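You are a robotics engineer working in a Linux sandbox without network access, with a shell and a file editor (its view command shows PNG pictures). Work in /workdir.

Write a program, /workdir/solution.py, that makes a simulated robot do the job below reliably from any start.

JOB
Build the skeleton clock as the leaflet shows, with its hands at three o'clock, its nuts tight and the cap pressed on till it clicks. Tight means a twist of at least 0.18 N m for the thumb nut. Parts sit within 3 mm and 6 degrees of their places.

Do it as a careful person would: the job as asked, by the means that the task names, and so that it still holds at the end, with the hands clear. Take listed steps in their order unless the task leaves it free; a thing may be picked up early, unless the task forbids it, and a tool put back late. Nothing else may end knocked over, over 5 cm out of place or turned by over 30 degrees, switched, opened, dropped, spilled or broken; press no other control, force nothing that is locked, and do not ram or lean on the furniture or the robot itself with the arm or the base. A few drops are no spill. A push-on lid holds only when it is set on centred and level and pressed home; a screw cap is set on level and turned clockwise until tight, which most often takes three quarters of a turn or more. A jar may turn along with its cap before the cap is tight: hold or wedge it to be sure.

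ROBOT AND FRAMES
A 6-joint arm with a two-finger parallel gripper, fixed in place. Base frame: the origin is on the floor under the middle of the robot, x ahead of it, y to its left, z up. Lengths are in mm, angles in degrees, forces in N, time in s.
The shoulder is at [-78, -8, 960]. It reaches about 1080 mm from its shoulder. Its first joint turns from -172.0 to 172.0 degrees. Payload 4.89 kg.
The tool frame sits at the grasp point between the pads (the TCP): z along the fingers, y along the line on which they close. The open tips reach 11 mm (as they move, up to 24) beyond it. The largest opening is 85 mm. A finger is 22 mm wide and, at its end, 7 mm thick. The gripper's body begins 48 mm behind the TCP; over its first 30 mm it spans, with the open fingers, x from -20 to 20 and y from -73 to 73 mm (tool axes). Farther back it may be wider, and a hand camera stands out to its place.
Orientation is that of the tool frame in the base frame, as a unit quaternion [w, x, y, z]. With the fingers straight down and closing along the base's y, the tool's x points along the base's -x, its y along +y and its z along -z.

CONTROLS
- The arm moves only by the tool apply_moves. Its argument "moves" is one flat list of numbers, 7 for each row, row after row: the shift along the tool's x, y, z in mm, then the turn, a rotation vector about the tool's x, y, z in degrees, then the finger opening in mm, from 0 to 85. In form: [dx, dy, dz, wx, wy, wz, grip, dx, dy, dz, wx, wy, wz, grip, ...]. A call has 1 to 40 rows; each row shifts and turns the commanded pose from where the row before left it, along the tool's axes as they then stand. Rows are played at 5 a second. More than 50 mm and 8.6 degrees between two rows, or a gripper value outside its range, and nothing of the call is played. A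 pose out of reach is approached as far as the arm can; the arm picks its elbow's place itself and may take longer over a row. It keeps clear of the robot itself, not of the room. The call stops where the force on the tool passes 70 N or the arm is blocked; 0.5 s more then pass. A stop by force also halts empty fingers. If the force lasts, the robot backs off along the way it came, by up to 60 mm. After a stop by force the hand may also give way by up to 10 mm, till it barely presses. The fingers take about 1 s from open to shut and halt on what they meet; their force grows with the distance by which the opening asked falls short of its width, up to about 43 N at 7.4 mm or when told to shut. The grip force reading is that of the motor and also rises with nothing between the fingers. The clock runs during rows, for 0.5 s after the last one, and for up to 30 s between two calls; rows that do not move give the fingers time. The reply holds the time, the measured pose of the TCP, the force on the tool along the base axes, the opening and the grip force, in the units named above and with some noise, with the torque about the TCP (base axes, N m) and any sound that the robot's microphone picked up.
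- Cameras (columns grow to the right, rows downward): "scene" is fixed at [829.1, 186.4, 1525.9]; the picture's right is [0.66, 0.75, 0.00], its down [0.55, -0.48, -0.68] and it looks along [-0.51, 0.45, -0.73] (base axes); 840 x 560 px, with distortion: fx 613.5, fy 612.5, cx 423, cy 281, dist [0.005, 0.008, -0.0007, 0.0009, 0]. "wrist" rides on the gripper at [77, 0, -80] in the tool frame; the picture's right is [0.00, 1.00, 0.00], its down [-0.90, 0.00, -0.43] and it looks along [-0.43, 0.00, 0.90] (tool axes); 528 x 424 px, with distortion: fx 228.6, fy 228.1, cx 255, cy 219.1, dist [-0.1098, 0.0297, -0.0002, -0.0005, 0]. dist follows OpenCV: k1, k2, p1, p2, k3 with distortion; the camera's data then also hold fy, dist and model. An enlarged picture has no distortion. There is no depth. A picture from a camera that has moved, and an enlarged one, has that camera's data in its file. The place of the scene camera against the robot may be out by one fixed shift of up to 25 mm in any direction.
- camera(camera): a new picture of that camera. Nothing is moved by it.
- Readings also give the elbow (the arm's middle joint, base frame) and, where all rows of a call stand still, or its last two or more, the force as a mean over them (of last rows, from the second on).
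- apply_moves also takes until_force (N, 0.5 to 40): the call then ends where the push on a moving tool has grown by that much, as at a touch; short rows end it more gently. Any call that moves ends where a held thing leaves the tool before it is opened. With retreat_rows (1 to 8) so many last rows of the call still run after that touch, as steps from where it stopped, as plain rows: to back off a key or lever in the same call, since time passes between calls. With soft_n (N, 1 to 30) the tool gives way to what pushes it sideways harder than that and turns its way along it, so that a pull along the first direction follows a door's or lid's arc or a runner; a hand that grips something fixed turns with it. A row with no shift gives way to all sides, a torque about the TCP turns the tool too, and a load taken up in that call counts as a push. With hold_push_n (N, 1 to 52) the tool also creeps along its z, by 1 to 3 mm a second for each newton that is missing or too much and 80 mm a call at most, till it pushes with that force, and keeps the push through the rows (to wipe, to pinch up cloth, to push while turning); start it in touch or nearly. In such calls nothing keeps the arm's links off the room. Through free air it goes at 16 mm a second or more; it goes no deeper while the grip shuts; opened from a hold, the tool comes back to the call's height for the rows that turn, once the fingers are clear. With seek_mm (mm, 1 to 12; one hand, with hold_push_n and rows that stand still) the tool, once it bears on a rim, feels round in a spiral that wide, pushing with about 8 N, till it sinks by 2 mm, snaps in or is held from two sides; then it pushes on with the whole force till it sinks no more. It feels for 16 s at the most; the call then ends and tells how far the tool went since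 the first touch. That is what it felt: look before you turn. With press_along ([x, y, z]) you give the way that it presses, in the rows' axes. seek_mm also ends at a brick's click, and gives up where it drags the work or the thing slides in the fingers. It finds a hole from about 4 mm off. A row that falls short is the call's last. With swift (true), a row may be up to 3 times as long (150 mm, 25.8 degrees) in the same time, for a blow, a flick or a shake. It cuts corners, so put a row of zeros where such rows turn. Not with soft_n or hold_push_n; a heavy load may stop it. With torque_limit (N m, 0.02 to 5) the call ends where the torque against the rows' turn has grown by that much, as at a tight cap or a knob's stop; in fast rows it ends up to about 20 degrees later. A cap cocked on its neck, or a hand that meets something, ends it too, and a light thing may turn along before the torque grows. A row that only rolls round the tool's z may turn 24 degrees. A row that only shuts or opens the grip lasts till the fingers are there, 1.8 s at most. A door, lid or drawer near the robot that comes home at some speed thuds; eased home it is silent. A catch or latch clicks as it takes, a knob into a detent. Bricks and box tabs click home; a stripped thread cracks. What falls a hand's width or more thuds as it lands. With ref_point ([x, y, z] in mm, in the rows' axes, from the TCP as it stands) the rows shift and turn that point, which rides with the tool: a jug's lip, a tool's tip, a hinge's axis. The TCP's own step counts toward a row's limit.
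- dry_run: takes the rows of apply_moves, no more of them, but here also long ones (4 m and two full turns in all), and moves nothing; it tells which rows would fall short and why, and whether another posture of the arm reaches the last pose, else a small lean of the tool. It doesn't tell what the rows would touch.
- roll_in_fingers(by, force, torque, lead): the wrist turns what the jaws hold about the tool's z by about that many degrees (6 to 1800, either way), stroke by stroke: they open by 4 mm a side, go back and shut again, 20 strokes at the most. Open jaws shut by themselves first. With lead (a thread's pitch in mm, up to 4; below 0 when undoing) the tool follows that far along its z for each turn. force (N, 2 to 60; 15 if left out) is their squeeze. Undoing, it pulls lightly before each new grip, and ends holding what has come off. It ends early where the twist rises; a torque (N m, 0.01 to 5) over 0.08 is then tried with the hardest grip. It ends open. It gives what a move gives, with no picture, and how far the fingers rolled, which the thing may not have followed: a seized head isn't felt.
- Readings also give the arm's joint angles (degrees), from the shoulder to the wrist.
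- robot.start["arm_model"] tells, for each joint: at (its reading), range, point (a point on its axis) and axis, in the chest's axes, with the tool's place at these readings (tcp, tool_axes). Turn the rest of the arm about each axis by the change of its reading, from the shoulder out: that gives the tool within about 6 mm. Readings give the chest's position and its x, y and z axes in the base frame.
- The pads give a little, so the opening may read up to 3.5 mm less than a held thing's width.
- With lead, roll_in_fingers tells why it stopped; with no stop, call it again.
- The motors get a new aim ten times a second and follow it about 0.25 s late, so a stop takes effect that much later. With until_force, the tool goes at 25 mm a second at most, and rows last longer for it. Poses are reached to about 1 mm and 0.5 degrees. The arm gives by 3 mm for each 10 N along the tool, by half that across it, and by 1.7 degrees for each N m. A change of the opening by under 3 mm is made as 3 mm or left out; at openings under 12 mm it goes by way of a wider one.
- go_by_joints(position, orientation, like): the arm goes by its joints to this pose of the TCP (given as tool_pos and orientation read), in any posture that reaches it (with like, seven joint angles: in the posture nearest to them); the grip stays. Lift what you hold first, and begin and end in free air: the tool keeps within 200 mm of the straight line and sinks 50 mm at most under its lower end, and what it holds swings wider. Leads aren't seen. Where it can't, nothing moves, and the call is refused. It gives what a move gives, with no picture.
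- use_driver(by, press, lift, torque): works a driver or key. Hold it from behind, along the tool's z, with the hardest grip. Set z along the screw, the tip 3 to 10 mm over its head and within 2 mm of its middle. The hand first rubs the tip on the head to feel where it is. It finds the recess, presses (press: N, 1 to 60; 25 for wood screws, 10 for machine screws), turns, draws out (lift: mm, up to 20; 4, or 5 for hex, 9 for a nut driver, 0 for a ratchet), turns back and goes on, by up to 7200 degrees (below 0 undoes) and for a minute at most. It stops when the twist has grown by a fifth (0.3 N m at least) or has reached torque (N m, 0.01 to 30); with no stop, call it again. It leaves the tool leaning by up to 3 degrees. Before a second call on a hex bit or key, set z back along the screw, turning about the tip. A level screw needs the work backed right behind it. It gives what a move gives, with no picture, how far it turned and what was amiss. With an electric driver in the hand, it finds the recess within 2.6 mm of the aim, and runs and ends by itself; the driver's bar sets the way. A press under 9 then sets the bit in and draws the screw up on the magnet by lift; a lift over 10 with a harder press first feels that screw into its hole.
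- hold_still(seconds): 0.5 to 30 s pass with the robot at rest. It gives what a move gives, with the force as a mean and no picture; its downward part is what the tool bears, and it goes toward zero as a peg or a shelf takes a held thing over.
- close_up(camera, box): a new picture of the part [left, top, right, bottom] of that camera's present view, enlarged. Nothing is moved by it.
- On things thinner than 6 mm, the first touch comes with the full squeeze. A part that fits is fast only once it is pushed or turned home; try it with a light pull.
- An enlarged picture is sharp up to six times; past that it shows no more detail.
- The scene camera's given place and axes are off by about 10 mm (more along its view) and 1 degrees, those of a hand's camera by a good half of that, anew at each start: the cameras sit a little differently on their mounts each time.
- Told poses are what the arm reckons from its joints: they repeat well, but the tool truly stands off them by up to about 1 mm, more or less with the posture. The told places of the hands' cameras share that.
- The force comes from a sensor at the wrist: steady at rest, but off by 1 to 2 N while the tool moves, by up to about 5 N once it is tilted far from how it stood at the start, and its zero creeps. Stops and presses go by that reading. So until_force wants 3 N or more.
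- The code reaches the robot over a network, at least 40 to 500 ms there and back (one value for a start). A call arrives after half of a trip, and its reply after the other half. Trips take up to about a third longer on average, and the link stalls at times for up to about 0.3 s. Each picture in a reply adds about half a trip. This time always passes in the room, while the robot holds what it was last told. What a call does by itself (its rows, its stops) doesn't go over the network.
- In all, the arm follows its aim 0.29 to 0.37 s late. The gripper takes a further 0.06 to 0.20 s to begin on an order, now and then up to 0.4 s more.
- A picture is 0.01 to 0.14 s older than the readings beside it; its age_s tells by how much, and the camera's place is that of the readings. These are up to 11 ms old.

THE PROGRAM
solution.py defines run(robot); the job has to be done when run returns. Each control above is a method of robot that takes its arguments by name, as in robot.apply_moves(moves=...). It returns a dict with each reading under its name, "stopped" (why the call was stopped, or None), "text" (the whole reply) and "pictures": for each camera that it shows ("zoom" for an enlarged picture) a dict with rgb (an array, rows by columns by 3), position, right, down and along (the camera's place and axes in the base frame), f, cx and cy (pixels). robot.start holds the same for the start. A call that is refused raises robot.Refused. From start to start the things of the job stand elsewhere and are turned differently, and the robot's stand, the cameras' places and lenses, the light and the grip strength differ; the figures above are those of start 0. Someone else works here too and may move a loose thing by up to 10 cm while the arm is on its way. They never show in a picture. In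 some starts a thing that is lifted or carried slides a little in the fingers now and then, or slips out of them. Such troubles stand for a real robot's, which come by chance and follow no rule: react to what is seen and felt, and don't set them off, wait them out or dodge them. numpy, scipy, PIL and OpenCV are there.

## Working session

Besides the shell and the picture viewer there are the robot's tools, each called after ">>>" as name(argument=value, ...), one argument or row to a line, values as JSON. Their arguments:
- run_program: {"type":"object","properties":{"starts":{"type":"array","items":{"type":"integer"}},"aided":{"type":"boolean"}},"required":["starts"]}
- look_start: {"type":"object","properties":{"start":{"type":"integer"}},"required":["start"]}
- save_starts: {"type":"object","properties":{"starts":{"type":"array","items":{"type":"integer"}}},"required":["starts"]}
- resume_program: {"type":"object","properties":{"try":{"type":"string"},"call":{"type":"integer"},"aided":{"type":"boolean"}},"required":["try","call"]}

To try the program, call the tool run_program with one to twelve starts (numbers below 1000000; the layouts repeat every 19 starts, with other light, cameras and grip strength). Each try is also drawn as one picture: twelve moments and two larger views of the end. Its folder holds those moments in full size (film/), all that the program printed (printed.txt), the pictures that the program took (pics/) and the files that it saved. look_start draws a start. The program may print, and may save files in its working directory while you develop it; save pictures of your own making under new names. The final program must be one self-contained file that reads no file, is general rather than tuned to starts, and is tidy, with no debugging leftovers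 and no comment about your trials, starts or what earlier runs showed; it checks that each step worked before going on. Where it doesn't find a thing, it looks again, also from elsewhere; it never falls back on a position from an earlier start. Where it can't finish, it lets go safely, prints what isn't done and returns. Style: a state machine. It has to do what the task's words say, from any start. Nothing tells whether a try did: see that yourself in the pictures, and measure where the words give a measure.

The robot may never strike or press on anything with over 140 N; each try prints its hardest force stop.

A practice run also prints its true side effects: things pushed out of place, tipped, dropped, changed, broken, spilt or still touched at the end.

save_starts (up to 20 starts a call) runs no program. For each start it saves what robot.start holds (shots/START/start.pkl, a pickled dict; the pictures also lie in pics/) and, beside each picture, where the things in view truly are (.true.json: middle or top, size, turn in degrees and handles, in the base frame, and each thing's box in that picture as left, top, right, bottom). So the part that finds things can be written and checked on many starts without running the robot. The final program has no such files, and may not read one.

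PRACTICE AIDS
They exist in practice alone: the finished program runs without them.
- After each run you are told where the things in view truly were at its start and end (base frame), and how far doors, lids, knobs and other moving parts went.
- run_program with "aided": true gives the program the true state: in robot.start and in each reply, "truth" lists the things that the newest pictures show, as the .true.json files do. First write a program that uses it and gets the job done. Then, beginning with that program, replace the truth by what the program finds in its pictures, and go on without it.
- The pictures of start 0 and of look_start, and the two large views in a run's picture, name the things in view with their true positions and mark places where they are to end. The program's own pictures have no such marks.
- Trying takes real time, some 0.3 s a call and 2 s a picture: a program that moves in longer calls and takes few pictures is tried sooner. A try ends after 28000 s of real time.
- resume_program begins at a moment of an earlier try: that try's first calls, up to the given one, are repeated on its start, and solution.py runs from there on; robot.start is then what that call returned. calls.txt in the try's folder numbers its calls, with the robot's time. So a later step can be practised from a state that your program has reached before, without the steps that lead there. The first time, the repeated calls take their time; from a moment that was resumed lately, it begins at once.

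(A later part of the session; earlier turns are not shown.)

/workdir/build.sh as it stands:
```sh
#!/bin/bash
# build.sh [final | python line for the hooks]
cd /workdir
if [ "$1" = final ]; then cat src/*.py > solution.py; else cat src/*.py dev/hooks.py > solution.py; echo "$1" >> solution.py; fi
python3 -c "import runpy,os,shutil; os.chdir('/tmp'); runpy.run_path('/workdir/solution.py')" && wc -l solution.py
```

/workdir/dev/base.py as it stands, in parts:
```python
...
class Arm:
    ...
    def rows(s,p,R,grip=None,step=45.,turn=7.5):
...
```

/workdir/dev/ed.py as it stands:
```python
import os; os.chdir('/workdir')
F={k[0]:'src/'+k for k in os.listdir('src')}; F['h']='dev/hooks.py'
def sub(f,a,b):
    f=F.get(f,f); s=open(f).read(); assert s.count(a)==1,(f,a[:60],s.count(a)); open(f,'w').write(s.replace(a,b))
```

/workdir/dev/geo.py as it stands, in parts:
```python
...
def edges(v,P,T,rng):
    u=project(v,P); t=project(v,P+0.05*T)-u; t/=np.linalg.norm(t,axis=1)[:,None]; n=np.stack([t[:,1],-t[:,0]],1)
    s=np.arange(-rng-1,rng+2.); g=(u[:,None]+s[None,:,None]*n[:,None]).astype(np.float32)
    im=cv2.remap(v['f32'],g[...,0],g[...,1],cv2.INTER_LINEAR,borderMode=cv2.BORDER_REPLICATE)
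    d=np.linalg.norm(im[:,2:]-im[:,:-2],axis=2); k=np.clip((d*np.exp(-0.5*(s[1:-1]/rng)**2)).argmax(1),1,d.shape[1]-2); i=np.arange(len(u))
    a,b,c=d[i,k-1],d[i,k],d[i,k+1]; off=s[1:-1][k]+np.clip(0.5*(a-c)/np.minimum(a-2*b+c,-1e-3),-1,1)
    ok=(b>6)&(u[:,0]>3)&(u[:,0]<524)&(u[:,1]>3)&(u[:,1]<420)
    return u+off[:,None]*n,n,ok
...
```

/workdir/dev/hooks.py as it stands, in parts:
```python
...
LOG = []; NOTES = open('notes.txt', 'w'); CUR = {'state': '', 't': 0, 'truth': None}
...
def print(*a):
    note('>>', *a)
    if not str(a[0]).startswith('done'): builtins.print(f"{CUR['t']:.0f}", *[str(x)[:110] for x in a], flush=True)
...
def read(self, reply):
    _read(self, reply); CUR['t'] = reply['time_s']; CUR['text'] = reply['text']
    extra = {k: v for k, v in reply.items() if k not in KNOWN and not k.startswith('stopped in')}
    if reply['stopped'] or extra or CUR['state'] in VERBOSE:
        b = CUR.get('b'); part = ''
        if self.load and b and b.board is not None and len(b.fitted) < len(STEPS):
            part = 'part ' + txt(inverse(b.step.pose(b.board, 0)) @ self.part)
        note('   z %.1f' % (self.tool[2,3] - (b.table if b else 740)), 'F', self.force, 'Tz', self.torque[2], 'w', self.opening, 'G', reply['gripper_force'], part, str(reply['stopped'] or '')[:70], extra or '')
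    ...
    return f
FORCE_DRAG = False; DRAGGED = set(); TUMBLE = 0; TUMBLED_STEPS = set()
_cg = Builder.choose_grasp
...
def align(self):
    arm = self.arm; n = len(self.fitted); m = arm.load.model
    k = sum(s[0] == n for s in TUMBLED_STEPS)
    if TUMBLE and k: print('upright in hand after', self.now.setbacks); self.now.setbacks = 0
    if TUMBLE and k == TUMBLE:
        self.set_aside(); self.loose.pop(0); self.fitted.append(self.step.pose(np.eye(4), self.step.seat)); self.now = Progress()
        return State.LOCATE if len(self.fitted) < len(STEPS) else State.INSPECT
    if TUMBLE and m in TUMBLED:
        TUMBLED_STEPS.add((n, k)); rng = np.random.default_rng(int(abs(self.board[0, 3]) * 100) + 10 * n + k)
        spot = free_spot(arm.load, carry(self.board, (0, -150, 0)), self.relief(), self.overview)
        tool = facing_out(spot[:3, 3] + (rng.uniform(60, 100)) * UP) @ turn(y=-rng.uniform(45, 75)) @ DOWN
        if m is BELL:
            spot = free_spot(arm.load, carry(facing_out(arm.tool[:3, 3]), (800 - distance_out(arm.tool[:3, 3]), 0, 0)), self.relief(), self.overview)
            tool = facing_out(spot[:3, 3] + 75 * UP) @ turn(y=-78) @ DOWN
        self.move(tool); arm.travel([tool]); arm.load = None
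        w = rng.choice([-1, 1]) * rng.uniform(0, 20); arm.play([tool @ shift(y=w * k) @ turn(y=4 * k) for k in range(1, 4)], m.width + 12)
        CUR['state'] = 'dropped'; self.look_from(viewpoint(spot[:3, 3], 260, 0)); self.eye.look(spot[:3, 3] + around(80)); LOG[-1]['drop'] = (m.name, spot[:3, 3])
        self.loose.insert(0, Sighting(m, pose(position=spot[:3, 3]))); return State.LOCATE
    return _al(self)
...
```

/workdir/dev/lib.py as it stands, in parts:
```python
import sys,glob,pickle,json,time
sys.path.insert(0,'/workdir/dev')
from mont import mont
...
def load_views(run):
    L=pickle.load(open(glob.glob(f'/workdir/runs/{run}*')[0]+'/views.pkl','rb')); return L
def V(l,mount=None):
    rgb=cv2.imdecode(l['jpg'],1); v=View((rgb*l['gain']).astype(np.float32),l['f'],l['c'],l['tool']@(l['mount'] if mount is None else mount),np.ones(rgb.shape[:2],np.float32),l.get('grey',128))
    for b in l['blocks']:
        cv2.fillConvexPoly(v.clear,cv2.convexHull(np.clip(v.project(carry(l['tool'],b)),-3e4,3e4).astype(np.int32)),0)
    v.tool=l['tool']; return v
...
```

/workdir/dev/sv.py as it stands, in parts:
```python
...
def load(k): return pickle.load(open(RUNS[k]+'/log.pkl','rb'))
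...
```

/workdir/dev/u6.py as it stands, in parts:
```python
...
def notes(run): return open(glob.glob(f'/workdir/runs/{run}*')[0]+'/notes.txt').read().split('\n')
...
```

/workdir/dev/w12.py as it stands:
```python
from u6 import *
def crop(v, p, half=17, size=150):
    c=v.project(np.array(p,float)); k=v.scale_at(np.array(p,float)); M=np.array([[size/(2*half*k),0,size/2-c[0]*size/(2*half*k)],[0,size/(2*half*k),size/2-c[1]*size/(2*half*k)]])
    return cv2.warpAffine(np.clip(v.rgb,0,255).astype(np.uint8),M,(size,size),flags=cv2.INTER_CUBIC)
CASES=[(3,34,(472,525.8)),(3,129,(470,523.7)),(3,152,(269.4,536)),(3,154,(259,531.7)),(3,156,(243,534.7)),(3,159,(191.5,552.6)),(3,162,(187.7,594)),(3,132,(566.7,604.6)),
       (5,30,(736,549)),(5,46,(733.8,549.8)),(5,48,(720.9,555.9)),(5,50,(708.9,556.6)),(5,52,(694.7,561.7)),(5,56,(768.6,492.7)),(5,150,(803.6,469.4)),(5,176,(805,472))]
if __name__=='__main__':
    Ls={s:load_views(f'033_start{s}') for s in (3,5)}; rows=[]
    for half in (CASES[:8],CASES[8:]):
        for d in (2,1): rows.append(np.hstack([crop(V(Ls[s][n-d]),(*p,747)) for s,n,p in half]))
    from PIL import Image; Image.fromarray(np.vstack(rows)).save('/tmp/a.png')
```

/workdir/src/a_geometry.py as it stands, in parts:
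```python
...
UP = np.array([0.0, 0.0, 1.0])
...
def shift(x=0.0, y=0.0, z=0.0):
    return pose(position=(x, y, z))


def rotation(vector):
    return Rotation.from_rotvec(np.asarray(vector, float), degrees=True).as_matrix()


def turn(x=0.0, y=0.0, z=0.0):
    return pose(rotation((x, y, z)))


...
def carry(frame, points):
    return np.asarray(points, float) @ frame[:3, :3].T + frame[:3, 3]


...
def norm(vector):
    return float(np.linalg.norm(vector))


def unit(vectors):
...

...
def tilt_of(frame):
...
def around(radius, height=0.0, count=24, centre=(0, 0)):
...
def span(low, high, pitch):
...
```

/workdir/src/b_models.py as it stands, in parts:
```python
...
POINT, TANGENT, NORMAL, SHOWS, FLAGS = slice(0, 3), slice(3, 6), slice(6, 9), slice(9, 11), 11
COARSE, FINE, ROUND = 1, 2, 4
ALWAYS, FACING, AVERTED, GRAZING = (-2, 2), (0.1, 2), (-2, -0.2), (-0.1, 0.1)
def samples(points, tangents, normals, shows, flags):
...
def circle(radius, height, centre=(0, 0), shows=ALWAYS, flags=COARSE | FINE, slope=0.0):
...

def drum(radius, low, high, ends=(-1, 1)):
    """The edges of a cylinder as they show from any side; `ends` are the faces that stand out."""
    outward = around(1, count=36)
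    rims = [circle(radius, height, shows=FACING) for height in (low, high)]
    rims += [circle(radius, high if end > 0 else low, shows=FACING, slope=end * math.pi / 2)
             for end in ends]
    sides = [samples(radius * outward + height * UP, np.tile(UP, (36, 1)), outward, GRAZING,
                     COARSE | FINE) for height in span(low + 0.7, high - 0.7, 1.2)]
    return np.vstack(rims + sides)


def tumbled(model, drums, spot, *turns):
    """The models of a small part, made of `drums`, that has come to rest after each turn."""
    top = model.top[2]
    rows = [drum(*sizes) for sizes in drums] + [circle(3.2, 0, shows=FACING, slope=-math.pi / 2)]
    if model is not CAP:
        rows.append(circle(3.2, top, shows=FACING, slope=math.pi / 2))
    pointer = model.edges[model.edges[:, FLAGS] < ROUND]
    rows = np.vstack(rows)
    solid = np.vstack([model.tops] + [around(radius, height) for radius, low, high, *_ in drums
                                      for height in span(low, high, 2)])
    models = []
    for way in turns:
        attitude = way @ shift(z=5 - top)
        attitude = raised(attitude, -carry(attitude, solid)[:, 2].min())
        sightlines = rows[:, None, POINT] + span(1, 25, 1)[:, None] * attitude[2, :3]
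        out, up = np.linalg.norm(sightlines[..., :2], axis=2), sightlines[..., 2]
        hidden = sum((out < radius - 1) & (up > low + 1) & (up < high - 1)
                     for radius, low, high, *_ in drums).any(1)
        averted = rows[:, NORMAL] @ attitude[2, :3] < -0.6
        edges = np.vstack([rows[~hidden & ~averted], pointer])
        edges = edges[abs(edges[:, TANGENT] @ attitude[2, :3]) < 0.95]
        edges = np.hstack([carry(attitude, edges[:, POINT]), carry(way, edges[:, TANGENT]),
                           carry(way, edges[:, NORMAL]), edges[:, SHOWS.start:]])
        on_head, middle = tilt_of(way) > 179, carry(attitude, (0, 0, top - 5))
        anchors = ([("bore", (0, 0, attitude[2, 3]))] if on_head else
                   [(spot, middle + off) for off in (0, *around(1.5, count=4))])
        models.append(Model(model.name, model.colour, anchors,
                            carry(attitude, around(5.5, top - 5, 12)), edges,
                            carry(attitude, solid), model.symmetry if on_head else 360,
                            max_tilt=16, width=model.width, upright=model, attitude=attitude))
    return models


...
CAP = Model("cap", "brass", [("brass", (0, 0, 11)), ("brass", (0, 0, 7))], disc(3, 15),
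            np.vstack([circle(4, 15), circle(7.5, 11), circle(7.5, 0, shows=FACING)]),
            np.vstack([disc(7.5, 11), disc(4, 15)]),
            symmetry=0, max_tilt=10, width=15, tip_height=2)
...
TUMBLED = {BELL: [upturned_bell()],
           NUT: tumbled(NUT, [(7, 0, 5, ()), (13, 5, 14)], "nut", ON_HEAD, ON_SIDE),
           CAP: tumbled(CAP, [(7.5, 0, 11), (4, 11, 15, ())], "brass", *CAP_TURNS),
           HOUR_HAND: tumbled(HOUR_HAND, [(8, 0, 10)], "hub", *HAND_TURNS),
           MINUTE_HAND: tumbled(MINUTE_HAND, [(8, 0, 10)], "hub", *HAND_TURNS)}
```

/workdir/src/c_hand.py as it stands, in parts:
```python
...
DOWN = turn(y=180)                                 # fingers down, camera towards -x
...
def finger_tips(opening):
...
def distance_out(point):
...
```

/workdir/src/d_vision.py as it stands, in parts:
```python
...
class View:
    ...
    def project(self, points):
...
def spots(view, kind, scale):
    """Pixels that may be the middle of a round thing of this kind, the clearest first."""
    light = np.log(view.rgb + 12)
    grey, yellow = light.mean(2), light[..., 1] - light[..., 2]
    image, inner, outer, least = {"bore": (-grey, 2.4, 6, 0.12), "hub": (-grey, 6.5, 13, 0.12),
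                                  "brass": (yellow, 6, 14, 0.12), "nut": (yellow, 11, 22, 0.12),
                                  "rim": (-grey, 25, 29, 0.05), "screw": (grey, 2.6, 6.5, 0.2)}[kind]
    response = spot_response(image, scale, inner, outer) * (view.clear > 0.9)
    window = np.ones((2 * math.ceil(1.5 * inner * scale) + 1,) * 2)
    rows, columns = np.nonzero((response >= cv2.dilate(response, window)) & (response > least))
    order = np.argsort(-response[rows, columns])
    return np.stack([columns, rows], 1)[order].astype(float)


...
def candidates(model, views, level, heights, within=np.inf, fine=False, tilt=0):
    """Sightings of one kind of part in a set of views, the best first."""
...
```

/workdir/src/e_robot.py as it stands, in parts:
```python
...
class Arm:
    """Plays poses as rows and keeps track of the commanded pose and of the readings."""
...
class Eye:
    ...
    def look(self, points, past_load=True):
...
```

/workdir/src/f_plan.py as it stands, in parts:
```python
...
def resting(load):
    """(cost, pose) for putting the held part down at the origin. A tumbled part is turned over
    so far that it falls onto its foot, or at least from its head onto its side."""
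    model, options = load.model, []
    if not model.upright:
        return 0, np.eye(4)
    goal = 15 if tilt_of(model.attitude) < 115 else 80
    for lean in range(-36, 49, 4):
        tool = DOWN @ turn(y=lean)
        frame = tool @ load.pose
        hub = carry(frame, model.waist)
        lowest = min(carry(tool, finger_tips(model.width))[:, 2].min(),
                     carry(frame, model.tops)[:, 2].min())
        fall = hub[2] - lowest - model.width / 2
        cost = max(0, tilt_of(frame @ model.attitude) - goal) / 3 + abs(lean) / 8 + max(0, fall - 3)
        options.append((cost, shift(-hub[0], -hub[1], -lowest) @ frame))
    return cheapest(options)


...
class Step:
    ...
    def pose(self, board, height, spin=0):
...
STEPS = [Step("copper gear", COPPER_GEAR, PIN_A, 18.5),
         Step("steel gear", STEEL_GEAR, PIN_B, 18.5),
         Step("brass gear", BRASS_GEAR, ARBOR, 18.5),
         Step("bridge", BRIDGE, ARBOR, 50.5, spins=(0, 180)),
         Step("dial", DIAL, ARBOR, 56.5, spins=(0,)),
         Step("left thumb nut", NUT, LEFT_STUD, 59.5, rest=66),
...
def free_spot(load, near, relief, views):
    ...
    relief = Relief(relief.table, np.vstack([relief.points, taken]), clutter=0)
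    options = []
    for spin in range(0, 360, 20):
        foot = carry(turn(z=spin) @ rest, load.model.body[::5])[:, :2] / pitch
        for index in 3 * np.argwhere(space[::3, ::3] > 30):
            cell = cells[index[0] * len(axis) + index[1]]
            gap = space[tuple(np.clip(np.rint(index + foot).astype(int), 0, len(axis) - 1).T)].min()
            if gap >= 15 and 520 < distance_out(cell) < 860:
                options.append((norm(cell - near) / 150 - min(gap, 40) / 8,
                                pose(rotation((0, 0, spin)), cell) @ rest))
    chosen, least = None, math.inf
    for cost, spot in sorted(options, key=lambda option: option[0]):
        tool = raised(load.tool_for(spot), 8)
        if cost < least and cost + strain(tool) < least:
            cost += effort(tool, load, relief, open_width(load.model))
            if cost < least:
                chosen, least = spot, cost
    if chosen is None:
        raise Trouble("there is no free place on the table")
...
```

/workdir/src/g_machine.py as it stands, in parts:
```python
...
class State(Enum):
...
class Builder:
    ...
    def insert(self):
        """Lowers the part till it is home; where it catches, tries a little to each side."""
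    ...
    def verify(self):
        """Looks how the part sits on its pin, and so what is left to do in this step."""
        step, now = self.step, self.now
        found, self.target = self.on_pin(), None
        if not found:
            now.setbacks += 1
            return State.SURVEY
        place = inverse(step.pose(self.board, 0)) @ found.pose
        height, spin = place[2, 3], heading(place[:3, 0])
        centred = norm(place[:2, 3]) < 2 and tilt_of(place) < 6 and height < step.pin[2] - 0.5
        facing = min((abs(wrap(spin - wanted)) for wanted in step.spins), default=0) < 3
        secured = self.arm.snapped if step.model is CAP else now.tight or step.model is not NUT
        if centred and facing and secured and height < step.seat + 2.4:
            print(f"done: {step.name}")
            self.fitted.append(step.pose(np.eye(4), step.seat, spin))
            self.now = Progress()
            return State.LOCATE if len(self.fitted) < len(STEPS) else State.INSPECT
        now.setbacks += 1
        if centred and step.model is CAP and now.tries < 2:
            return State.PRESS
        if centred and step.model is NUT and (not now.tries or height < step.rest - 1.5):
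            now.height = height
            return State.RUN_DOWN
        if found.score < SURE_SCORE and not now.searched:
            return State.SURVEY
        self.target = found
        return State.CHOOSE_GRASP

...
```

View /tmp/a.png

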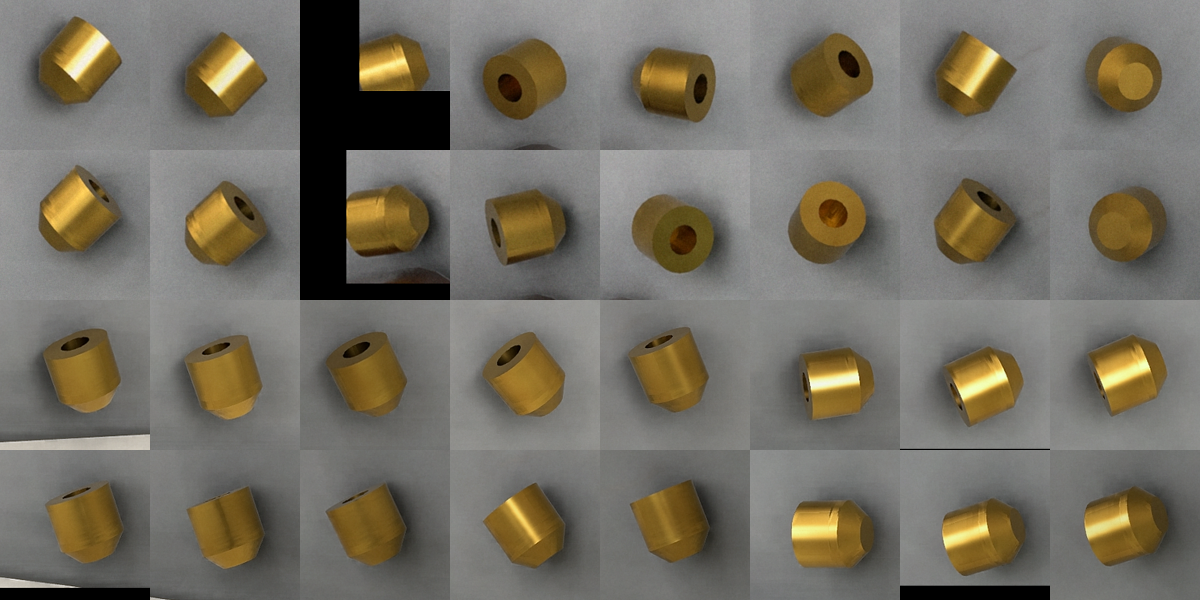

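```bash
cd /workdir && cat > /tmp/e1.py <<'EOF'
import sys; sys.path.insert(0,'/workdir/dev')
from ed import *
sub('b', '''def drum(radius, low, high, ends=(-1, 1)):
    """The edges of a cylinder as they show from any side; `ends` are the faces that stand out."""
    outward = around(1, count=36)
    rims = [circle(radius, height, shows=FACING) for height in (low, high)]
    rims += [circle(radius, high if end > 0 else low, shows=FACING, slope=end * math.pi / 2)
             for end in ends]
    sides = [samples(radius * outward + height * UP, np.tile(UP, (36, 1)), outward, GRAZING,
                     COARSE | FINE) for height in span(low + 0.7, high - 0.7, 1.2)]
    return np.vstack(rims + sides)
''', '''def drum(radius, low, high, ends=(-1, 1), taper=0):
    """The edges of a cylinder, or of a cone that narrows by `taper` a millimetre, as they show
    from any side; `ends` are the faces that stand out."""
    outward, slope = around(1, count=36), math.atan(taper)
    rings = {-1: (radius, low), 1: (radius - taper * (high - low), high)}
    rims = [circle(*ring, shows=FACING, slope=slope) for ring in rings.values()]
    rims += [circle(*rings[end], shows=FACING, slope=end * math.pi / 2) for end in ends]
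    sides = [samples((radius - taper * (height - low)) * outward + height * UP,
                     unit(UP - taper * outward), unit(outward + taper * UP), GRAZING, COARSE | FINE)
             for height in span(low + 0.7, high - 0.7, 1.2)]
    return np.vstack(rims + sides)
''')
sub('b', '''    solid = np.vstack([model.tops] + [around(radius, height) for radius, low, high, *_ in drums
                                      for height in span(low, high, 2)])
''', '''    solid = np.vstack([model.tops, rows[::3, POINT]])
''')
sub('b', '''        hidden = sum((out < radius - 1) & (up > low + 1) & (up < high - 1)
                     for radius, low, high, *_ in drums).any(1)
''', '''        hidden = sum((out < radius - 1) & (up > low + 1) & (up < high - 1)
                     for radius, low, high, *taper in drums if len(taper) < 2).any(1)
''')
sub('b', "[(7.5, 0, 11), (4, 11, 15, ())]", "[(7.5, 0, 11, (-1,)), (7.5, 11, 15, (1,), 0.875)]")
EOF
python3 /tmp/e1.py; ./build.sh; cd dev; cat > w13.py <<'EOF'
from u6 import *
from w12 import CASES
D=[(7.5, 0, 11, (-1,)), (7.5, 11, 15, (1,), 0.875)]
Ls={s:load_views(f'033_start{s}') for s in (3,5)}
angs=list(range(85,146,10)); Ms=tumbled(CAP,D,'brass',*[turn(y=a) for a in angs])
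for s,n,p in CASES:
    vs=[V(Ls[s][n-d]) for d in (2,1)]; out=[]
    for m in Ms:
        c=candidates(m,vs,shift(*p,740),span(0,6,3),20,fine=True)
        if c: out.append((c[0].score,tilt_of(m.attitude),tilt_of(c[0].pose@m.attitude),carry(c[0].pose,m.tops)[:,2].min()-740))
    u=candidates(CAP,vs,shift(*p,740),span(0,6,3),20,fine=True)
    print(s,n,'up %.2f |'%(u[0].score if u else 0),' '.join('%.2f/%d/%d/%.1f'%o for o in sorted(out,reverse=True)[:3]))
EOF
python3 w13.py
```

```text
2252 solution.py
3 34 up 0.45 | 0.55/145/167/-5.7 0.55/85/88/-1.1 0.51/125/149/-4.3
3 129 up 0.45 | 0.64/85/88/-0.7 0.48/95/104/-3.8 0.44/135/145/-0.5
3 152 up 0.33 | 0.43/95/96/3.0 0.43/85/88/1.9 0.41/105/116/-2.5
3 154 up 0.40 | 0.71/105/130/-0.3 0.70/135/130/-0.3 0.69/125/130/-0.3
3 156 up 0.45 | 0.76/135/131/-0.0 0.76/145/131/-0.0 0.75/125/130/0.0
3 159 up 0.45 | 0.76/105/127/0.2 0.76/125/127/0.3 0.76/115/127/0.3
3 162 up 0.38 | 0.64/85/88/-0.5 0.63/105/88/-0.6 0.45/145/155/0.9
3 132 up 0.70 | 0.65/145/174/-4.6 0.54/125/145/-4.0 0.50/105/115/-2.7
5 30 up 0.41 | 0.60/95/86/-1.1 0.59/85/86/-1.1 0.49/135/139/-1.1
5 46 up 0.46 | 0.63/85/86/-1.7 0.60/95/86/-1.7 0.49/145/143/-1.9
5 48 up 0.48 | 0.63/85/90/-0.3 0.62/95/90/-0.1 0.49/125/145/-0.7
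5 50 up 0.48 | 0.60/85/89/-0.6 0.59/95/89/-0.6 0.58/105/89/-0.6
5 52 up 0.46 | 0.58/95/87/-1.3 0.58/85/87/-1.3 0.47/105/105/-0.1
5 56 up 0.41 | 0.52/135/148/-1.4 0.47/115/93/-0.4 0.47/145/151/-0.2
5 150 up 0.38 | 0.57/85/87/-1.1 0.51/115/87/-1.1 0.50/105/93/-1.1
5 176 up 0.40 | 0.59/85/87/-0.9 0.54/105/93/-1.1 0.52/115/93/-1.0
```

```bash
cd /workdir/dev; cat > w14.py <<'EOF'
from u6 import *
from w12 import CASES
import dataclasses
Ls={s:load_views(f'033_start{s}') for s in (3,5)}
TRUE=[90,90,90,131,131,131,90,0,90,90,90,90,90,90,90,90]
def variant(offs,tilt):
    out=[]
    for m in TUMBLED[CAP]:
        if m.anchors[0][0]=='bore': out.append(m); continue
        mid=m.anchors[0][1]; out.append(dataclasses.replace(m,anchors=[('brass',mid+o) for o in offs],max_tilt=tilt))
    return out
for name,offs,tilt in (('now',[0,*around(1.5,count=4)],16),('t8',[0,*around(1.5,count=4)],8),('t0',[0,*around(1.5,count=4)],0),('wide8',[0,*around(1.3,count=6),*around(2.6,count=10)],8),('wide0',[0,*around(1.3,count=6),*around(2.6,count=10)],0)):
    Ms=[CAP]+variant(offs,tilt); row=[]; t=time.time()
    for (s,n,p),true in zip(CASES,TRUE):
        vs=[V(Ls[s][n-d]) for d in (2,1)]; sc={}
        for m in Ms:
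            c=[x for x in candidates(m,vs,shift(*p,740),span(0,21,3),40,fine=True) if x.pose[2,3]>737]
            sc[round(tilt_of(m.attitude)) if m.upright else 0]=c[0].score if c else 0
        row.append('%2d/%2d'%(100*sc[true],100*max(v for k,v in sc.items() if k!=true)))
    print('%6s'%name,' '.join(row),'%.0fs'%(time.time()-t))
EOF
python3 w14.py
```

```text
   now 57/54 47/44 43/36 69/42 75/55 75/48 61/43 69/52 57/49 62/49 61/48 60/47 57/45 57/50 57/49 63/49 4s
    t8 57/47 47/44 43/35 69/42 75/47 75/48 64/43 69/52 57/49 62/49 61/50 60/47 58/45 55/48 57/41 63/49 4s
    t0 47/44 46/44 43/36 69/42 75/55 74/48 64/42 69/51 58/49 62/49 61/47 60/47 58/45 58/49 57/46 62/47 4s
 wide8 56/44 46/44 52/43 69/42 75/47 75/48 50/42 69/53 60/49 62/49 61/50 57/47 58/45 57/46 57/41 55/42 5s
 wide0 55/44 46/44 50/44 69/42 75/55 74/48 50/41 69/51 59/49 62/49 61/47 59/47 58/45 57/41 57/46 61/39 5s
```

```bash
cd /workdir && cat > /tmp/e1.py <<'EOF'
import sys; sys.path.insert(0,'/workdir/dev')
from ed import *
sub('f', '''    goal = 15 if tilt_of(model.attitude) < 115 else 80
''', '''    goal = np.interp(tilt_of(model.attitude), (90, 130, 180), (15, 90, 80))
''')
sub('h', '''        return State.LOCATE if len(self.fitted) < len(STEPS) else State.INSPECT
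    if TUMBLE and m''', '''        return State.LOCATE if len(self.fitted) < (STOP or len(STEPS)) else State.DONE
    if TUMBLE and m''')
sub('h', 'FORCE_DRAG = False;', 'STOP = 0; FORCE_DRAG = False;')
sub('h', 'turn(y=-rng.uniform(45, 75))', 'turn(y=-rng.uniform(40, 60))')
EOF
python3 /tmp/e1.py; ./build.sh "ONLY=[11,5,4,2,1,0,7,9,10]; STOP=1; TUMBLE=5; VERBOSE.add('set_aside')"
```

```text
2252 solution.py
```

>>> run_program(
  starts=[3,5],
)

```text
start 3: the program ran to its end; ended at 1265 s after 628 calls; force stops 0; side effects: none; picture: runs/034_start3/film.png
truly, at the start (base frame, mm): clock backboard middle [353.0, 671.0, 790.0], turned 1.0 degrees; copper gear middle [48.0, 560.0, 748.0], turned -27.0 degrees; steel gear middle [188.0, 870.0, 751.0], turned -175.0 degrees; brass gear middle [-18.0, 698.0, 755.0], turned -63.0 degrees; steel bridge middle [670.0, 658.0, 755.0], turned 13.0 degrees; clock dial middle [665.0, 848.0, 758.0], turned -30.0 degrees; hour hand middle [168.0, 677.0, 745.0], turned 49.0 degrees; minute hand middle [176.0, 518.0, 745.0], turned -72.0 degrees; clock bell middle [73.0, 889.0, 750.0], turned 41.0 degrees; thumb nut middle [496.0, 645.0, 747.0], turned -40.0 degrees; thumb nut middle [652.0, 581.0, 747.0], turned 57.0 degrees; thumb nut middle [565.0, 544.0, 747.0], turned 76.0 degrees; brass cap middle [65.0, 718.0, 747.0], turned 19.0 degrees
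truly, at the end (base frame, mm): clock backboard middle [353.0, 671.0, 790.0], turned 1.0 degrees; copper gear middle [48.0, 560.0, 748.0], turned -27.0 degrees; steel gear middle [188.0, 870.0, 751.0], turned -175.0 degrees; brass gear middle [-18.0, 698.0, 755.0], turned -63.0 degrees; steel bridge middle [662.0, 618.0, 752.0], turned -40.0 degrees; clock dial middle [665.0, 849.0, 758.0], turned -30.0 degrees; hour hand middle [168.0, 677.0, 745.0], turned 49.0 degrees; minute hand middle [176.0, 518.0, 745.0], turned -72.0 degrees; clock bell middle [73.0, 889.0, 750.0], turned 41.0 degrees; thumb nut middle [496.0, 645.0, 747.0], turned -40.0 degrees; thumb nut middle [565.0, 544.0, 747.0], turned 76.0 degrees; brass cap middle [511.0, 725.0, 747.0], turned 169.0 degrees; dial rest middle [653.0, 736.0, 746.0], turned 13.0 degrees; leaflet middle [302.0, 1062.0, 873.0], turned -1.0 degrees
111 cap 0.68 tilt 0
125 ALIGN: the cap slipped out of the fingers
195 cap [90] 0.51 tilt 16
234 cap 0.70 tilt 0
247 upright in hand after 3
262 cap [90] 0.46 tilt 4
294 cap [90] 0.63 tilt 2
328 cap 0.66 tilt 0
341 upright in hand after 2
354 cap [180] 0.66 tilt 22
386 cap [131] 0.77 tilt 14
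398 GRASP: the fingers came down on something
467 cap [131] 0.80 tilt 9
490 cap [180] 0.78 tilt 0
532 cap [90] 0.56 tilt 5
563 cap 0.72 tilt 0
576 upright in hand after 5
590 cap [131] 0.48 tilt 3
605 GRASP: the fingers closed to 0.0 mm, not on the cap
686 cap [90] 0.54 tilt 5
712 cap [131] 0.74 tilt 7
741 cap [131] 0.51 tilt 25
750 GRASP: the cap is no longer where it lay
823 cap [90] 0.60 tilt 16
856 cap [90] 0.55 tilt 5
868 GRASP: the fingers came down on something
937 cap [90] 0.57 tilt 6
964 cap [131] 0.56 tilt 16
970 GRASP: the cap is no longer where it lay
1048 cap [131] 0.51 tilt 28
1074 cap [90] 0.49 tilt 16
1127 cap [90] 0.55 tilt 17
1153 cap [131] 0.80 tilt 6
1205 cap [90] 0.53 tilt 24
1239 cap [131] 0.77 tilt 8
1263 not done: cap, left thumb nut, dial, brass gear, steel gear, copper gear, bell, hour hand at three, minute hand at twelv
end 1265 s, real 899 s, cpu 212, 409 MB, steps 0

start 5: the program ran to its end; ended at 1455 s after 674 calls; force stops 0; side effects: none; picture: runs/034_start5/film.png
truly, at the start (base frame, mm): clock backboard middle [680.0, 324.0, 790.0], turned 137.0 degrees; copper gear middle [445.0, 693.0, 762.0], turned 95.0 degrees; steel gear middle [434.0, 375.0, 751.0], turned 13.0 degrees; brass gear middle [478.0, 267.0, 755.0], turned -172.0 degrees; steel bridge middle [884.0, 67.0, 755.0], turned -17.0 degrees; clock dial middle [1018.0, 171.0, 755.0], turned 153.0 degrees; hour hand middle [463.0, 382.0, 745.0], turned 31.0 degrees; minute hand middle [499.0, 420.0, 745.0], turned 16.0 degrees; clock bell middle [413.0, 553.0, 750.0], turned -2.0 degrees; thumb nut middle [724.0, 114.0, 747.0], turned -148.0 degrees; thumb nut middle [714.0, 41.0, 747.0], turned 100.0 degrees; thumb nut middle [781.0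, -37.0, 747.0], turned 149.0 degrees; brass cap middle [352.0, 617.0, 747.0], turned 153.0 degrees
truly, at the end (base frame, mm): clock backboard middle [680.0, 324.0, 790.0], turned 137.0 degrees; copper gear middle [445.0, 693.0, 762.0], turned 95.0 degrees; steel gear middle [434.0, 375.0, 751.0], turned 13.0 degrees; brass gear middle [478.0, 267.0, 755.0], turned -172.0 degrees; steel bridge middle [884.0, 67.0, 755.0], turned -17.0 degrees; clock dial middle [1018.0, 171.0, 755.0], turned 153.0 degrees; hour hand middle [463.0, 382.0, 745.0], turned 31.0 degrees; minute hand middle [499.0, 420.0, 745.0], turned 16.0 degrees; clock bell middle [413.0, 553.0, 750.0], turned -2.0 degrees; thumb nut middle [724.0, 114.0, 747.0], turned -148.0 degrees; thumb nut middle [714.0, 41.0, 747.0], turned 100.0 degrees; brass cap middle [724.0, 521.0, 747.0], turned 63.0 degrees; peg board middle [523.0, 609.0, 752.0], turned -41.0 degrees; leaflet middle [957.0, 586.0, 873.0], turned -46.0 degrees; dial rest middle [907.0, 144.0, 746.0], turned -17.0 degrees
124 cap 0.75 tilt 0
156 cap [131] 0.46 tilt 14
190 cap [131] 0.75 tilt 2
230 cap [90] 0.55 tilt 18
265 cap [131] 0.50 tilt 24
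304 cap [131] 0.78 tilt 2
339 cap [90] 0.56 tilt 14
373 cap [131] 0.77 tilt 12
412 cap [90] 0.56 tilt 9
448 cap [90] 0.52 tilt 16
484 cap 0.64 tilt 1
497 upright in hand after 9
546 cap [90] 0.61 tilt 7
561 GRASP: the fingers came down on something
637 cap [90] 0.57 tilt 12
664 cap [131] 0.71 tilt 4
690 cap [131] 0.78 tilt 5
753 cap [90] 0.51 tilt 25
791 cap 0.63 tilt 0
806 upright in hand after 6.5
847 cap [90] 0.53 tilt 8
861 GRASP: the fingers came down on something
943 LOCATE: the arm did not get where it was sent (it fell short)
1025 cap [90] 0.53 tilt 1
1053 cap [90] 0.54 tilt 3
1081 cap [131] 0.77 tilt 2
1110 cap 0.71 tilt 0
1117 GRASP: the cap is no longer where it lay
1193 cap 0.68 tilt 0
1208 upright in hand after 7.5
1246 cap 0.75 tilt 0
1262 upright in hand after 0.5
1357 cap [180] 0.87 tilt 0
1395 cap [180] 0.84 tilt 0
1427 cap 0.73 tilt 1
1442 upright in hand after 5.0
end 1455 s, real 988 s, cpu 197, 405 MB, steps 1
```

```bash
cd /workdir/dev && cat > w15.py <<'EOF'
from u6 import *
from w12 import crop
import re,sys
from PIL import Image
run=sys.argv[1]; a,b=int(sys.argv[2]),int(sys.argv[3]); L=load_views(run); lines=open(f'/workdir/runs/{run}/notes.txt').read().split('\n'); cols=[]
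num=lambda s:[float(x) for x in re.findall(r'-?\d+\.?\d*',s)]
for i,l in enumerate(lines):
    if 'choose_g --' in l and 'lean' in lines[i+1]:
        n=int(l.split()[-1]); t=lines[i+1]; p=num(re.findall(r'\[[^\]]*\.[^\]]*\]',t)[0]); cls=re.findall(r'\[(\d+)\]',t); cls=int(cls[0]) if cls else 0
        sc=re.search(r'(\d\.\d\d) lean (\d+)',t); sp=re.search(r'spot .*tilt ([\d.]+)',t)
        ims=[crop(V(L[n-d]),(p[0],p[1],747),size=120) for d in (2,1)]; im=np.ascontiguousarray(np.vstack(ims))
        cv2.putText(im,f"{cls} {sc.group(1)}",(2,12),0,0.45,(255,255,255)); cv2.putText(im,f"L{sc.group(2)} t{float(sp.group(1)) if sp else 0:.0f} #{n}",(2,132),0,0.4,(255,255,255)); cols.append(im)
cols=cols[a:b]; cols+=[0*cols[0]]*(-len(cols)%10)
Image.fromarray(np.vstack([np.hstack(cols[i:i+10]) for i in range(0,len(cols),10)])).save('/tmp/a.png')
EOF
python3 w15.py 034_start5 1 21
```

```text
(no output)
```

View /tmp/a.png

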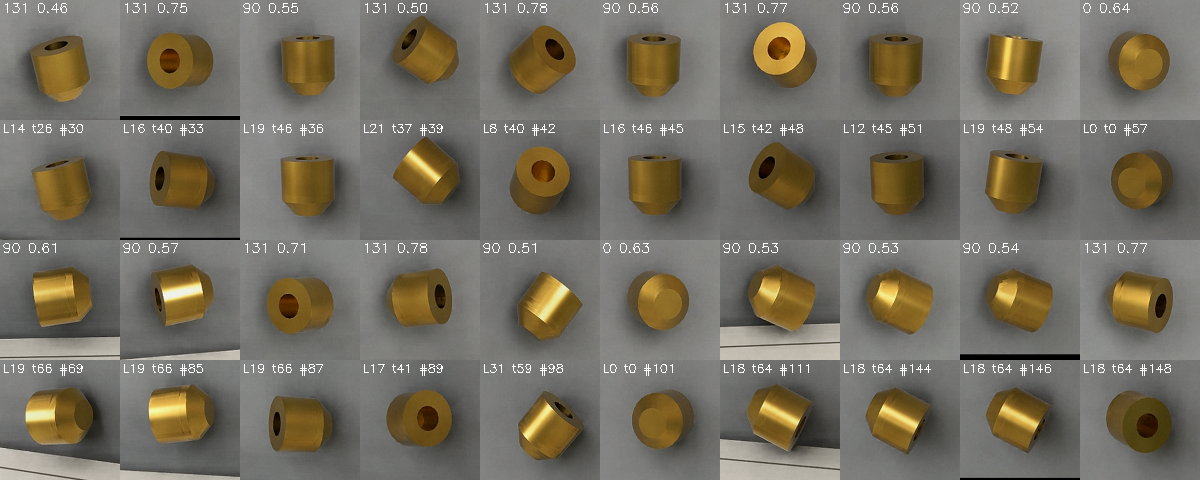

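```bash
cd /workdir && cat >> dev/hooks.py <<'EOF'
WATCH = False
_lg = Arm.let_go
def let_go(self, opening):
    b = CUR['b']
    if not (WATCH and CUR['state'] == 'set_aside' and self.load and self.load.model.upright): return _lg(self, opening)
    m, part, tool = self.load.model, self.part, self.tool; c = carry(part, m.waist)
    info = 'r%.0f L%.0f tip%.1f low%.1f' % (tilt_of(part @ m.attitude), tilt_of(tool @ DOWN) * np.sign(tool[2, 0]), carry(tool, finger_tips(m.width))[:, 2].min() - b.table, carry(part, m.tops)[:, 2].min() - b.table)
    b.eye.look(c + around(22), False); LOG[-1].update(watch=info, part=part, cls=TUMBLED[m.upright].index(m), name=m.name, at=c); _lg(self, opening); b.eye.look(c + around(22), False)
Arm.let_go = let_go
EOF
cat > /tmp/e1.py <<'EOF'
import sys; sys.path.insert(0,'/workdir/dev')
from ed import *
sub('f', '''        cost = max(0, tilt_of(frame @ model.attitude) - goal) / 3 + abs(lean) / 8 + max(0, fall - 3)
''', '''        cost = max(0, tilt_of(frame @ model.attitude) - goal) / 2 + abs(lean) / 8 + max(0, fall - 3)
''')
EOF
python3 /tmp/e1.py; ./build.sh "ONLY=[11,5,4,2,1,0,3,7,9,10]; STOP=1; TUMBLE=3; WATCH=True; VERBOSE.add('set_aside')"
```

```text
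2261 solution.py
```

>>> run_program(
  starts=[5],
)

```text
start 5: the program ran to its end; ended at 1110 s after 481 calls; force stops 0; side effects: none; picture: runs/035_start5/film.png
truly, at the start (base frame, mm): clock backboard middle [680.0, 324.0, 790.0], turned 137.0 degrees; copper gear middle [445.0, 693.0, 762.0], turned 95.0 degrees; steel gear middle [434.0, 375.0, 751.0], turned 13.0 degrees; brass gear middle [478.0, 267.0, 755.0], turned -172.0 degrees; steel bridge middle [884.0, 67.0, 755.0], turned -17.0 degrees; clock dial middle [1018.0, 171.0, 755.0], turned 153.0 degrees; hour hand middle [463.0, 382.0, 745.0], turned 31.0 degrees; minute hand middle [499.0, 420.0, 745.0], turned 16.0 degrees; clock bell middle [413.0, 553.0, 750.0], turned -2.0 degrees; thumb nut middle [724.0, 114.0, 747.0], turned -148.0 degrees; thumb nut middle [714.0, 41.0, 747.0], turned 100.0 degrees; thumb nut middle [781.0, -37.0, 747.0], turned 149.0 degrees; brass cap middle [352.0, 617.0, 747.0], turned 153.0 degrees
truly, at the end (base frame, mm): clock backboard middle [680.0, 324.0, 790.0], turned 137.0 degrees; copper gear middle [445.0, 693.0, 762.0], turned 95.0 degrees; steel gear middle [434.0, 375.0, 751.0], turned 13.0 degrees; brass gear middle [478.0, 267.0, 755.0], turned -172.0 degrees; steel bridge middle [884.0, 67.0, 755.0], turned -17.0 degrees; clock dial middle [1018.0, 171.0, 755.0], turned 153.0 degrees; hour hand middle [463.0, 382.0, 745.0], turned 31.0 degrees; minute hand middle [499.0, 420.0, 745.0], turned 16.0 degrees; clock bell middle [413.0, 553.0, 750.0], turned -2.0 degrees; thumb nut middle [724.0, 114.0, 747.0], turned -148.0 degrees; thumb nut middle [714.0, 41.0, 747.0], turned 100.0 degrees; brass cap middle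 [762.0, 490.0, 747.0], turned -175.0 degrees; leaflet middle [957.0, 581.0, 873.0], turned -47.0 degrees; peg board middle [523.0, 609.0, 752.0], turned -41.0 degrees; dial rest middle [907.0, 144.0, 746.0], turned -17.0 degrees
135 cap 0.74 tilt 0
168 cap [131] 0.46 tilt 24
180 GRASP: the fingers came down on something
259 cap [90] 0.57 tilt 8
275 GRASP: the fingers came down on something
359 LOCATE: the arm did not get where it was sent (it fell short)
447 cap [90] 0.60 tilt 11
475 cap [131] 0.82 tilt 11
500 cap [90] 0.63 tilt 13
528 cap [131] 0.78 tilt 7
556 cap [90] 0.60 tilt 15
585 cap [90] 0.59 tilt 7
612 cap [90] 0.57 tilt 4
651 cap [90] 0.59 tilt 14
668 SET_ASIDE: the cap slipped out of the fingers
755 cap [180] 0.85 tilt 0
812 cap [90] 0.56 tilt 3
839 cap 0.72 tilt 0
856 upright in hand after 15
901 cap [131] 0.47 tilt 46
901 DRAG: the cap cannot be taken where it lies
982 cap [90] 0.58 tilt 15
1023 cap 0.71 tilt 0
1050 cap 0.71 tilt 0
1066 upright in hand after 4.0
1082 cap 0.75 tilt 0
1097 upright in hand after 0
end 1110 s, real 778 s, cpu 208, 411 MB, steps 1
```

```bash
cd /workdir/dev && cat > w16.py <<'EOF'
from u6 import *
from w12 import crop
import sys
from PIL import Image
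L=load_views(sys.argv[1]); cols=[]
for i,e in enumerate(L):
    if 'watch' in e:
        v=V(e); m=[x for k in TUMBLED for x in TUMBLED[k] if k.name==e['name']][e['cls']]
        a=crop(v,e['at'],20,170); v2=V(e); v2.rgb=v2.rgb.copy()
        for p in v.project(carry(e['part'],m.edges[::2,POINT])): cv2.circle(v2.rgb,tuple(int(x) for x in p),1,(0,255,0),-1)
        im=np.ascontiguousarray(np.vstack([a,crop(v2,e['at'],20,170),crop(V(L[i+1]),e['at'],20,170)])); cv2.putText(im,e['watch'],(2,12),0,0.4,(255,255,255)); cv2.putText(im,'%.0f'%tilt_of(m.attitude),(2,28),0,0.4,(255,255,255)); cols.append(im)
Image.fromarray(np.hstack(cols[:8])).save('/tmp/a.png')
EOF
python3 w16.py 035_start5
```

```text
(no output)
```

View /tmp/a.png

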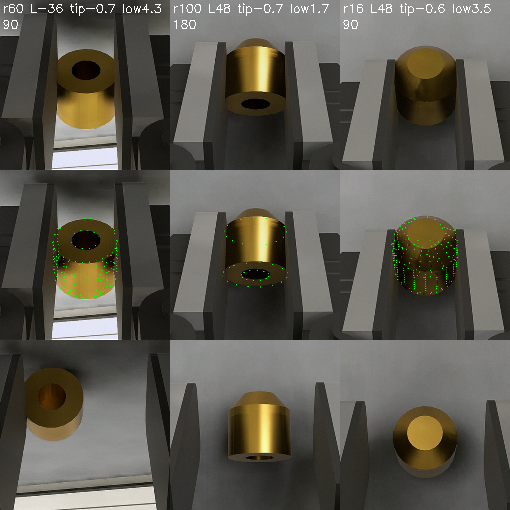

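```bash
cd /workdir && grep -v "board n\|survey    " runs/035_start5/notes.txt | sed -n '/^  447/,/^  670/p' | grep -v "grasp       z" | cut -c1-175 | sed 's/  */ /g' | head -64; grep "travel fail" runs/035_start5/notes.txt | cut -c1-600
```

```text
 447.0 locate >> cap [90] 0.60 tilt 11
 447.0 choose_g -- cap pic 79
 447.0 choose_g cap [90] [735.98 564.08 739.11] tilt 10.9 yaw -41.1 0.60 lean 8 posture [ 755. -108.] spot [666.02 608.43 746.71] tilt 50.5 yaw 120.0
 447.0 drag -- cap pic 79
 460.4 drag z 38.2 F [-0.5 0.1 -0.3] Tz 0.0 w 0.0 G 24.5 stopped in row 7: the force on the tool changed by as much as was aske 
 466.8 locate -- cap pic 79
 474.6 locate >> cap [131] 0.82 tilt 11
 474.6 choose_g -- cap pic 81
 474.6 choose_g cap [131] [723.79 538.26 739.6 ] tilt 10.9 yaw 16.0 0.82 lean 8 posture [ 754. -167.] spot [666.02 608.43 746.71] tilt 50.5 yaw 120.0
 474.6 drag -- cap pic 81
 485.6 drag z 41.5 F [-0.5 0.2 0.4] Tz -0.01 w 0.0 G 24.2 stopped in row 6: the force on the tool changed by as much as was aske 
 492.2 locate -- cap pic 81
 500.4 locate >> cap [90] 0.63 tilt 13
 500.4 choose_g -- cap pic 83
 500.4 choose_g cap [90] [714.43 543.83 739.6 ] tilt 12.8 yaw 15.3 0.63 lean 8 posture [ 727. -166.] spot [666.02 608.43 746.71] tilt 50.5 yaw 120.0
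 500.4 drag -- cap pic 83
 514.1 drag z 38.1 F [-0.4 0.2 -0.6] Tz 0.0 w 0.0 G 21.4 stopped in row 8: the force on the tool changed by as much as was aske 
 520.5 locate -- cap pic 83
 528.4 locate >> cap [131] 0.78 tilt 7
 528.4 choose_g -- cap pic 85
 528.4 choose_g cap [131] [713.43 558.33 739.06] tilt 7.1 yaw 29.4 0.78 lean 8 posture [ 764. -178.] spot [666.02 608.43 746.71] tilt 50.5 yaw 120.0
 528.4 drag -- cap pic 85
 541.5 drag z 41.4 F [-0.5 0.2 -0.2] Tz -0.01 w 0.0 G 21.7 stopped in row 6: the force on the tool changed by as much as was aske 
 548.0 locate -- cap pic 85
 555.9 locate >> cap [90] 0.60 tilt 15
 555.9 choose_g -- cap pic 87
 555.9 choose_g cap [90] [705.73 569.28 739.48] tilt 15.3 yaw 24.2 0.60 lean 8 posture [ 738. -174.] spot [666.02 608.43 746.71] tilt 50.5 yaw 120.0
 555.9 drag -- cap pic 87
 569.4 drag z 38.1 F [-0.2 0.4 0.1] Tz 0.0 w 0.0 G 22.8 stopped in row 8: the force on the tool changed by as much as was aske 
 575.7 locate -- cap pic 87
 585.0 locate >> cap [90] 0.59 tilt 7
 585.0 choose_g -- cap pic 89
 585.0 choose_g cap [90] [701.31 573.15 739.34] tilt 7.2 yaw 31.7 0.59 lean 8 posture [ 754. -179.] spot [666.02 608.43 746.71] tilt 50.5 yaw 120.0
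 585.0 drag -- cap pic 89
 596.2 drag z 38.0 F [-0.5 0.4 0.3] Tz 0.02 w 0.0 G 20.3 stopped in row 7: the force on the tool changed by as much as was aske 
 602.8 locate -- cap pic 89
 612.0 locate >> cap [90] 0.57 tilt 4
 612.0 choose_g -- cap pic 91
 612.0 choose_g cap [90] [698.1 575.28 738.87] tilt 3.9 yaw 35.4 0.57 lean 7 posture [702. -3.] spot [742.31 511.77 748.5 ] tilt 29.9 yaw 20.0
 612.0 grasp -- cap pic 91
 628.0 grasp load [697.97 575.24 739.55] tilt 4.3 yaw 35.5
 628.0 set_asid -- cap pic 92
 631.1 set_asid z 81.5 F [-0.5 1.2 0.4] Tz -0.09 w 14.1 G 29.8 part [ 81.29 -156.32 63.07] tilt 29.7 yaw -117.1 
 633.5 set_asid z 48.5 F [0.2 0.9 1. ] Tz -0.02 w 14.1 G 30.7 part [ 81.23 -156.11 30.07] tilt 29.7 yaw -117.1 
 637.5 set_asid z 25.6 F [-0.1 0.6 1.4] Tz 0.0 w 14.1 G 29.9 part [ 81.82 -156.39 7.3 ] tilt 30.0 yaw -117.1 stopped in row 15: the force on the tool changed by as m
 638.6 set_asid z 25.6 F [-0.1 0.6 1.1] Tz 0.01 w 14.1 G 30.2 part [ 81.82 -156.39 7.3 ] tilt 30.0 yaw -117.1 
 640.7 set_asid z 25.7 F [0. 0.4 0.9] Tz 0.0 w 27.9 G 0.1 
 640.7 locate -- cap pic 94
 650.7 locate >> cap [90] 0.59 tilt 14
 650.7 choose_g -- cap pic 96
 650.7 choose_g cap [90] [743.78 505.66 739.5 ] tilt 14.2 yaw 18.2 0.59 lean 16 posture [777. 9.] spot [744.14 517.61 745.58] tilt 45.7 yaw 20.0
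 650.7 grasp -- cap pic 96
 666.1 grasp load [743.82 505.54 739.59] tilt 14.3 yaw 18.3
 666.1 set_asid -- cap pic 97
 668.0 set_asid z 86.2 F [ 0. 0.2 -0.6] Tz 0.0 w 0.0 G 24.6 part [ 78.68 -156.47 58.76] tilt 20.7 yaw -118.3 stopped in row 5: the held thing left the tool; the comma
 668.0 set_asid travel fail: wanted [728.1 509.79 823.65] tilt 143.9 yaw -160.0 is [740.5 506.6 826.4] tilt 172.9 yaw -161.1 posture [(np.float64(782.0), np.float64(9.0)),
 668.0 set_asid >> SET_ASIDE: the cap slipped out of the fingers
 668.0 recover -- cap pic 97
 669.8 verify -- cap pic 97
 676.9 verify on pin None
 676.9 survey -- cap pic 100
 725.6 locate -- cap pic 113
 755.4 locate >> cap [180] 0.85 tilt 0
 755.4 choose_g -- cap pic 115
  359.0 locate     travel fail: wanted [866.29 640.06 868.51] tilt 127.7 yaw -144.1 is [865.7 638.3 876.7] tilt 128.0 yaw -144.6 posture [(np.float64(797.0), np.float64(-13.0)), (np.float64(777.0), np.float64(-7.0)), (np.float64(776.0), np.float64(-3.0))] .2] grip_width: 80.8 gripper_force: 0.0 joint angles: [34.5, 75.3, 0.0, 32.8, 158.3, 105.4, -0.5] elbow: [395.2, 239.0, 1068.1] joints allow a turn about the tool's z of: [170.0, -170.0] chest position: [-1.1, -1.3, 960.2] chest axes: [[1.0, 0.0, 0.0013], [0.0, 1.0, 0.0016], [-0.0013, -0.0016, 1.0]]
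  668.0 set_asid   travel fail: wanted [728.1  509.79 823.65] tilt 143.9 yaw -160.0 is [740.5 506.6 826.4] tilt 172.9 yaw -161.1 posture [(np.float64(782.0), np.float64(9.0)), (np.float64(698.0), np.float64(9.0)), (np.float64(629.0), np.float64(8.0))] .7, 119.5, 90.7, 8.8] elbow: [364.1, 168.0, 1205.0] joints allow a turn about the tool's z of: [160.0, -180.0] chest position: [0.0, -0.1, 960.0] chest axes: [[1.0, 0.0, 0.0], [0.0, 1.0, 0.0], [0.0, 0.0, 1.0]] stopped in row 5: the held thing left the tool; the commanded pose is now the measured one
```

```bash
cd /workdir && cat > /tmp/e1.py <<'EOF'
import sys; sys.path.insert(0,'/workdir/dev')
from ed import *
sub('b', '''                            max_tilt=16, width=model.width, upright=model, attitude=attitude))
''', '''                            max_tilt=min(16, model.max_tilt), width=model.width, upright=model,
                            attitude=attitude))
''')
sub('f', '''                options.append((norm(cell - near) / 150 - min(gap, 40) / 8,
                                pose(rotation((0, 0, spin)), cell) @ rest))
''', '''                cost = norm(cell - near) / 150 + max(0, distance_out(cell) - 740) / 40
                options.append((cost - min(gap, 40) / 8, pose(rotation((0, 0, spin)), cell) @ rest))
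''')
sub('d', '''    image, inner, outer, least = {"bore": (-grey, 2.4, 6, 0.12), "hub": (-grey, 6.5, 13, 0.12),
                                  "brass": (yellow, 6, 14, 0.12), "nut": (yellow, 11, 22, 0.12),
                                  "rim": (-grey, 25, 29, 0.05), "screw": (grey, 2.6, 6.5, 0.2)}[kind]
''', '''    kinds = {"bore": (-grey, 2.4, 6, 0.12), "hub": (-grey, 6.5, 13, 0.12),
             "brass": (yellow, 6, 14, 0.12), "nut": (yellow, 11, 22, 0.12),
             "rim": (-grey, 25, 29, 0.05), "screw": (grey, 2.6, 6.5, 0.2)}
    image, inner, outer, least = kinds[kind]
''')
EOF
python3 /tmp/e1.py; awk 'length>100 {print FILENAME": "FNR}' src/*.py; ./build.sh
```

```text
src/b_models.py: 251
2263 solution.py
```

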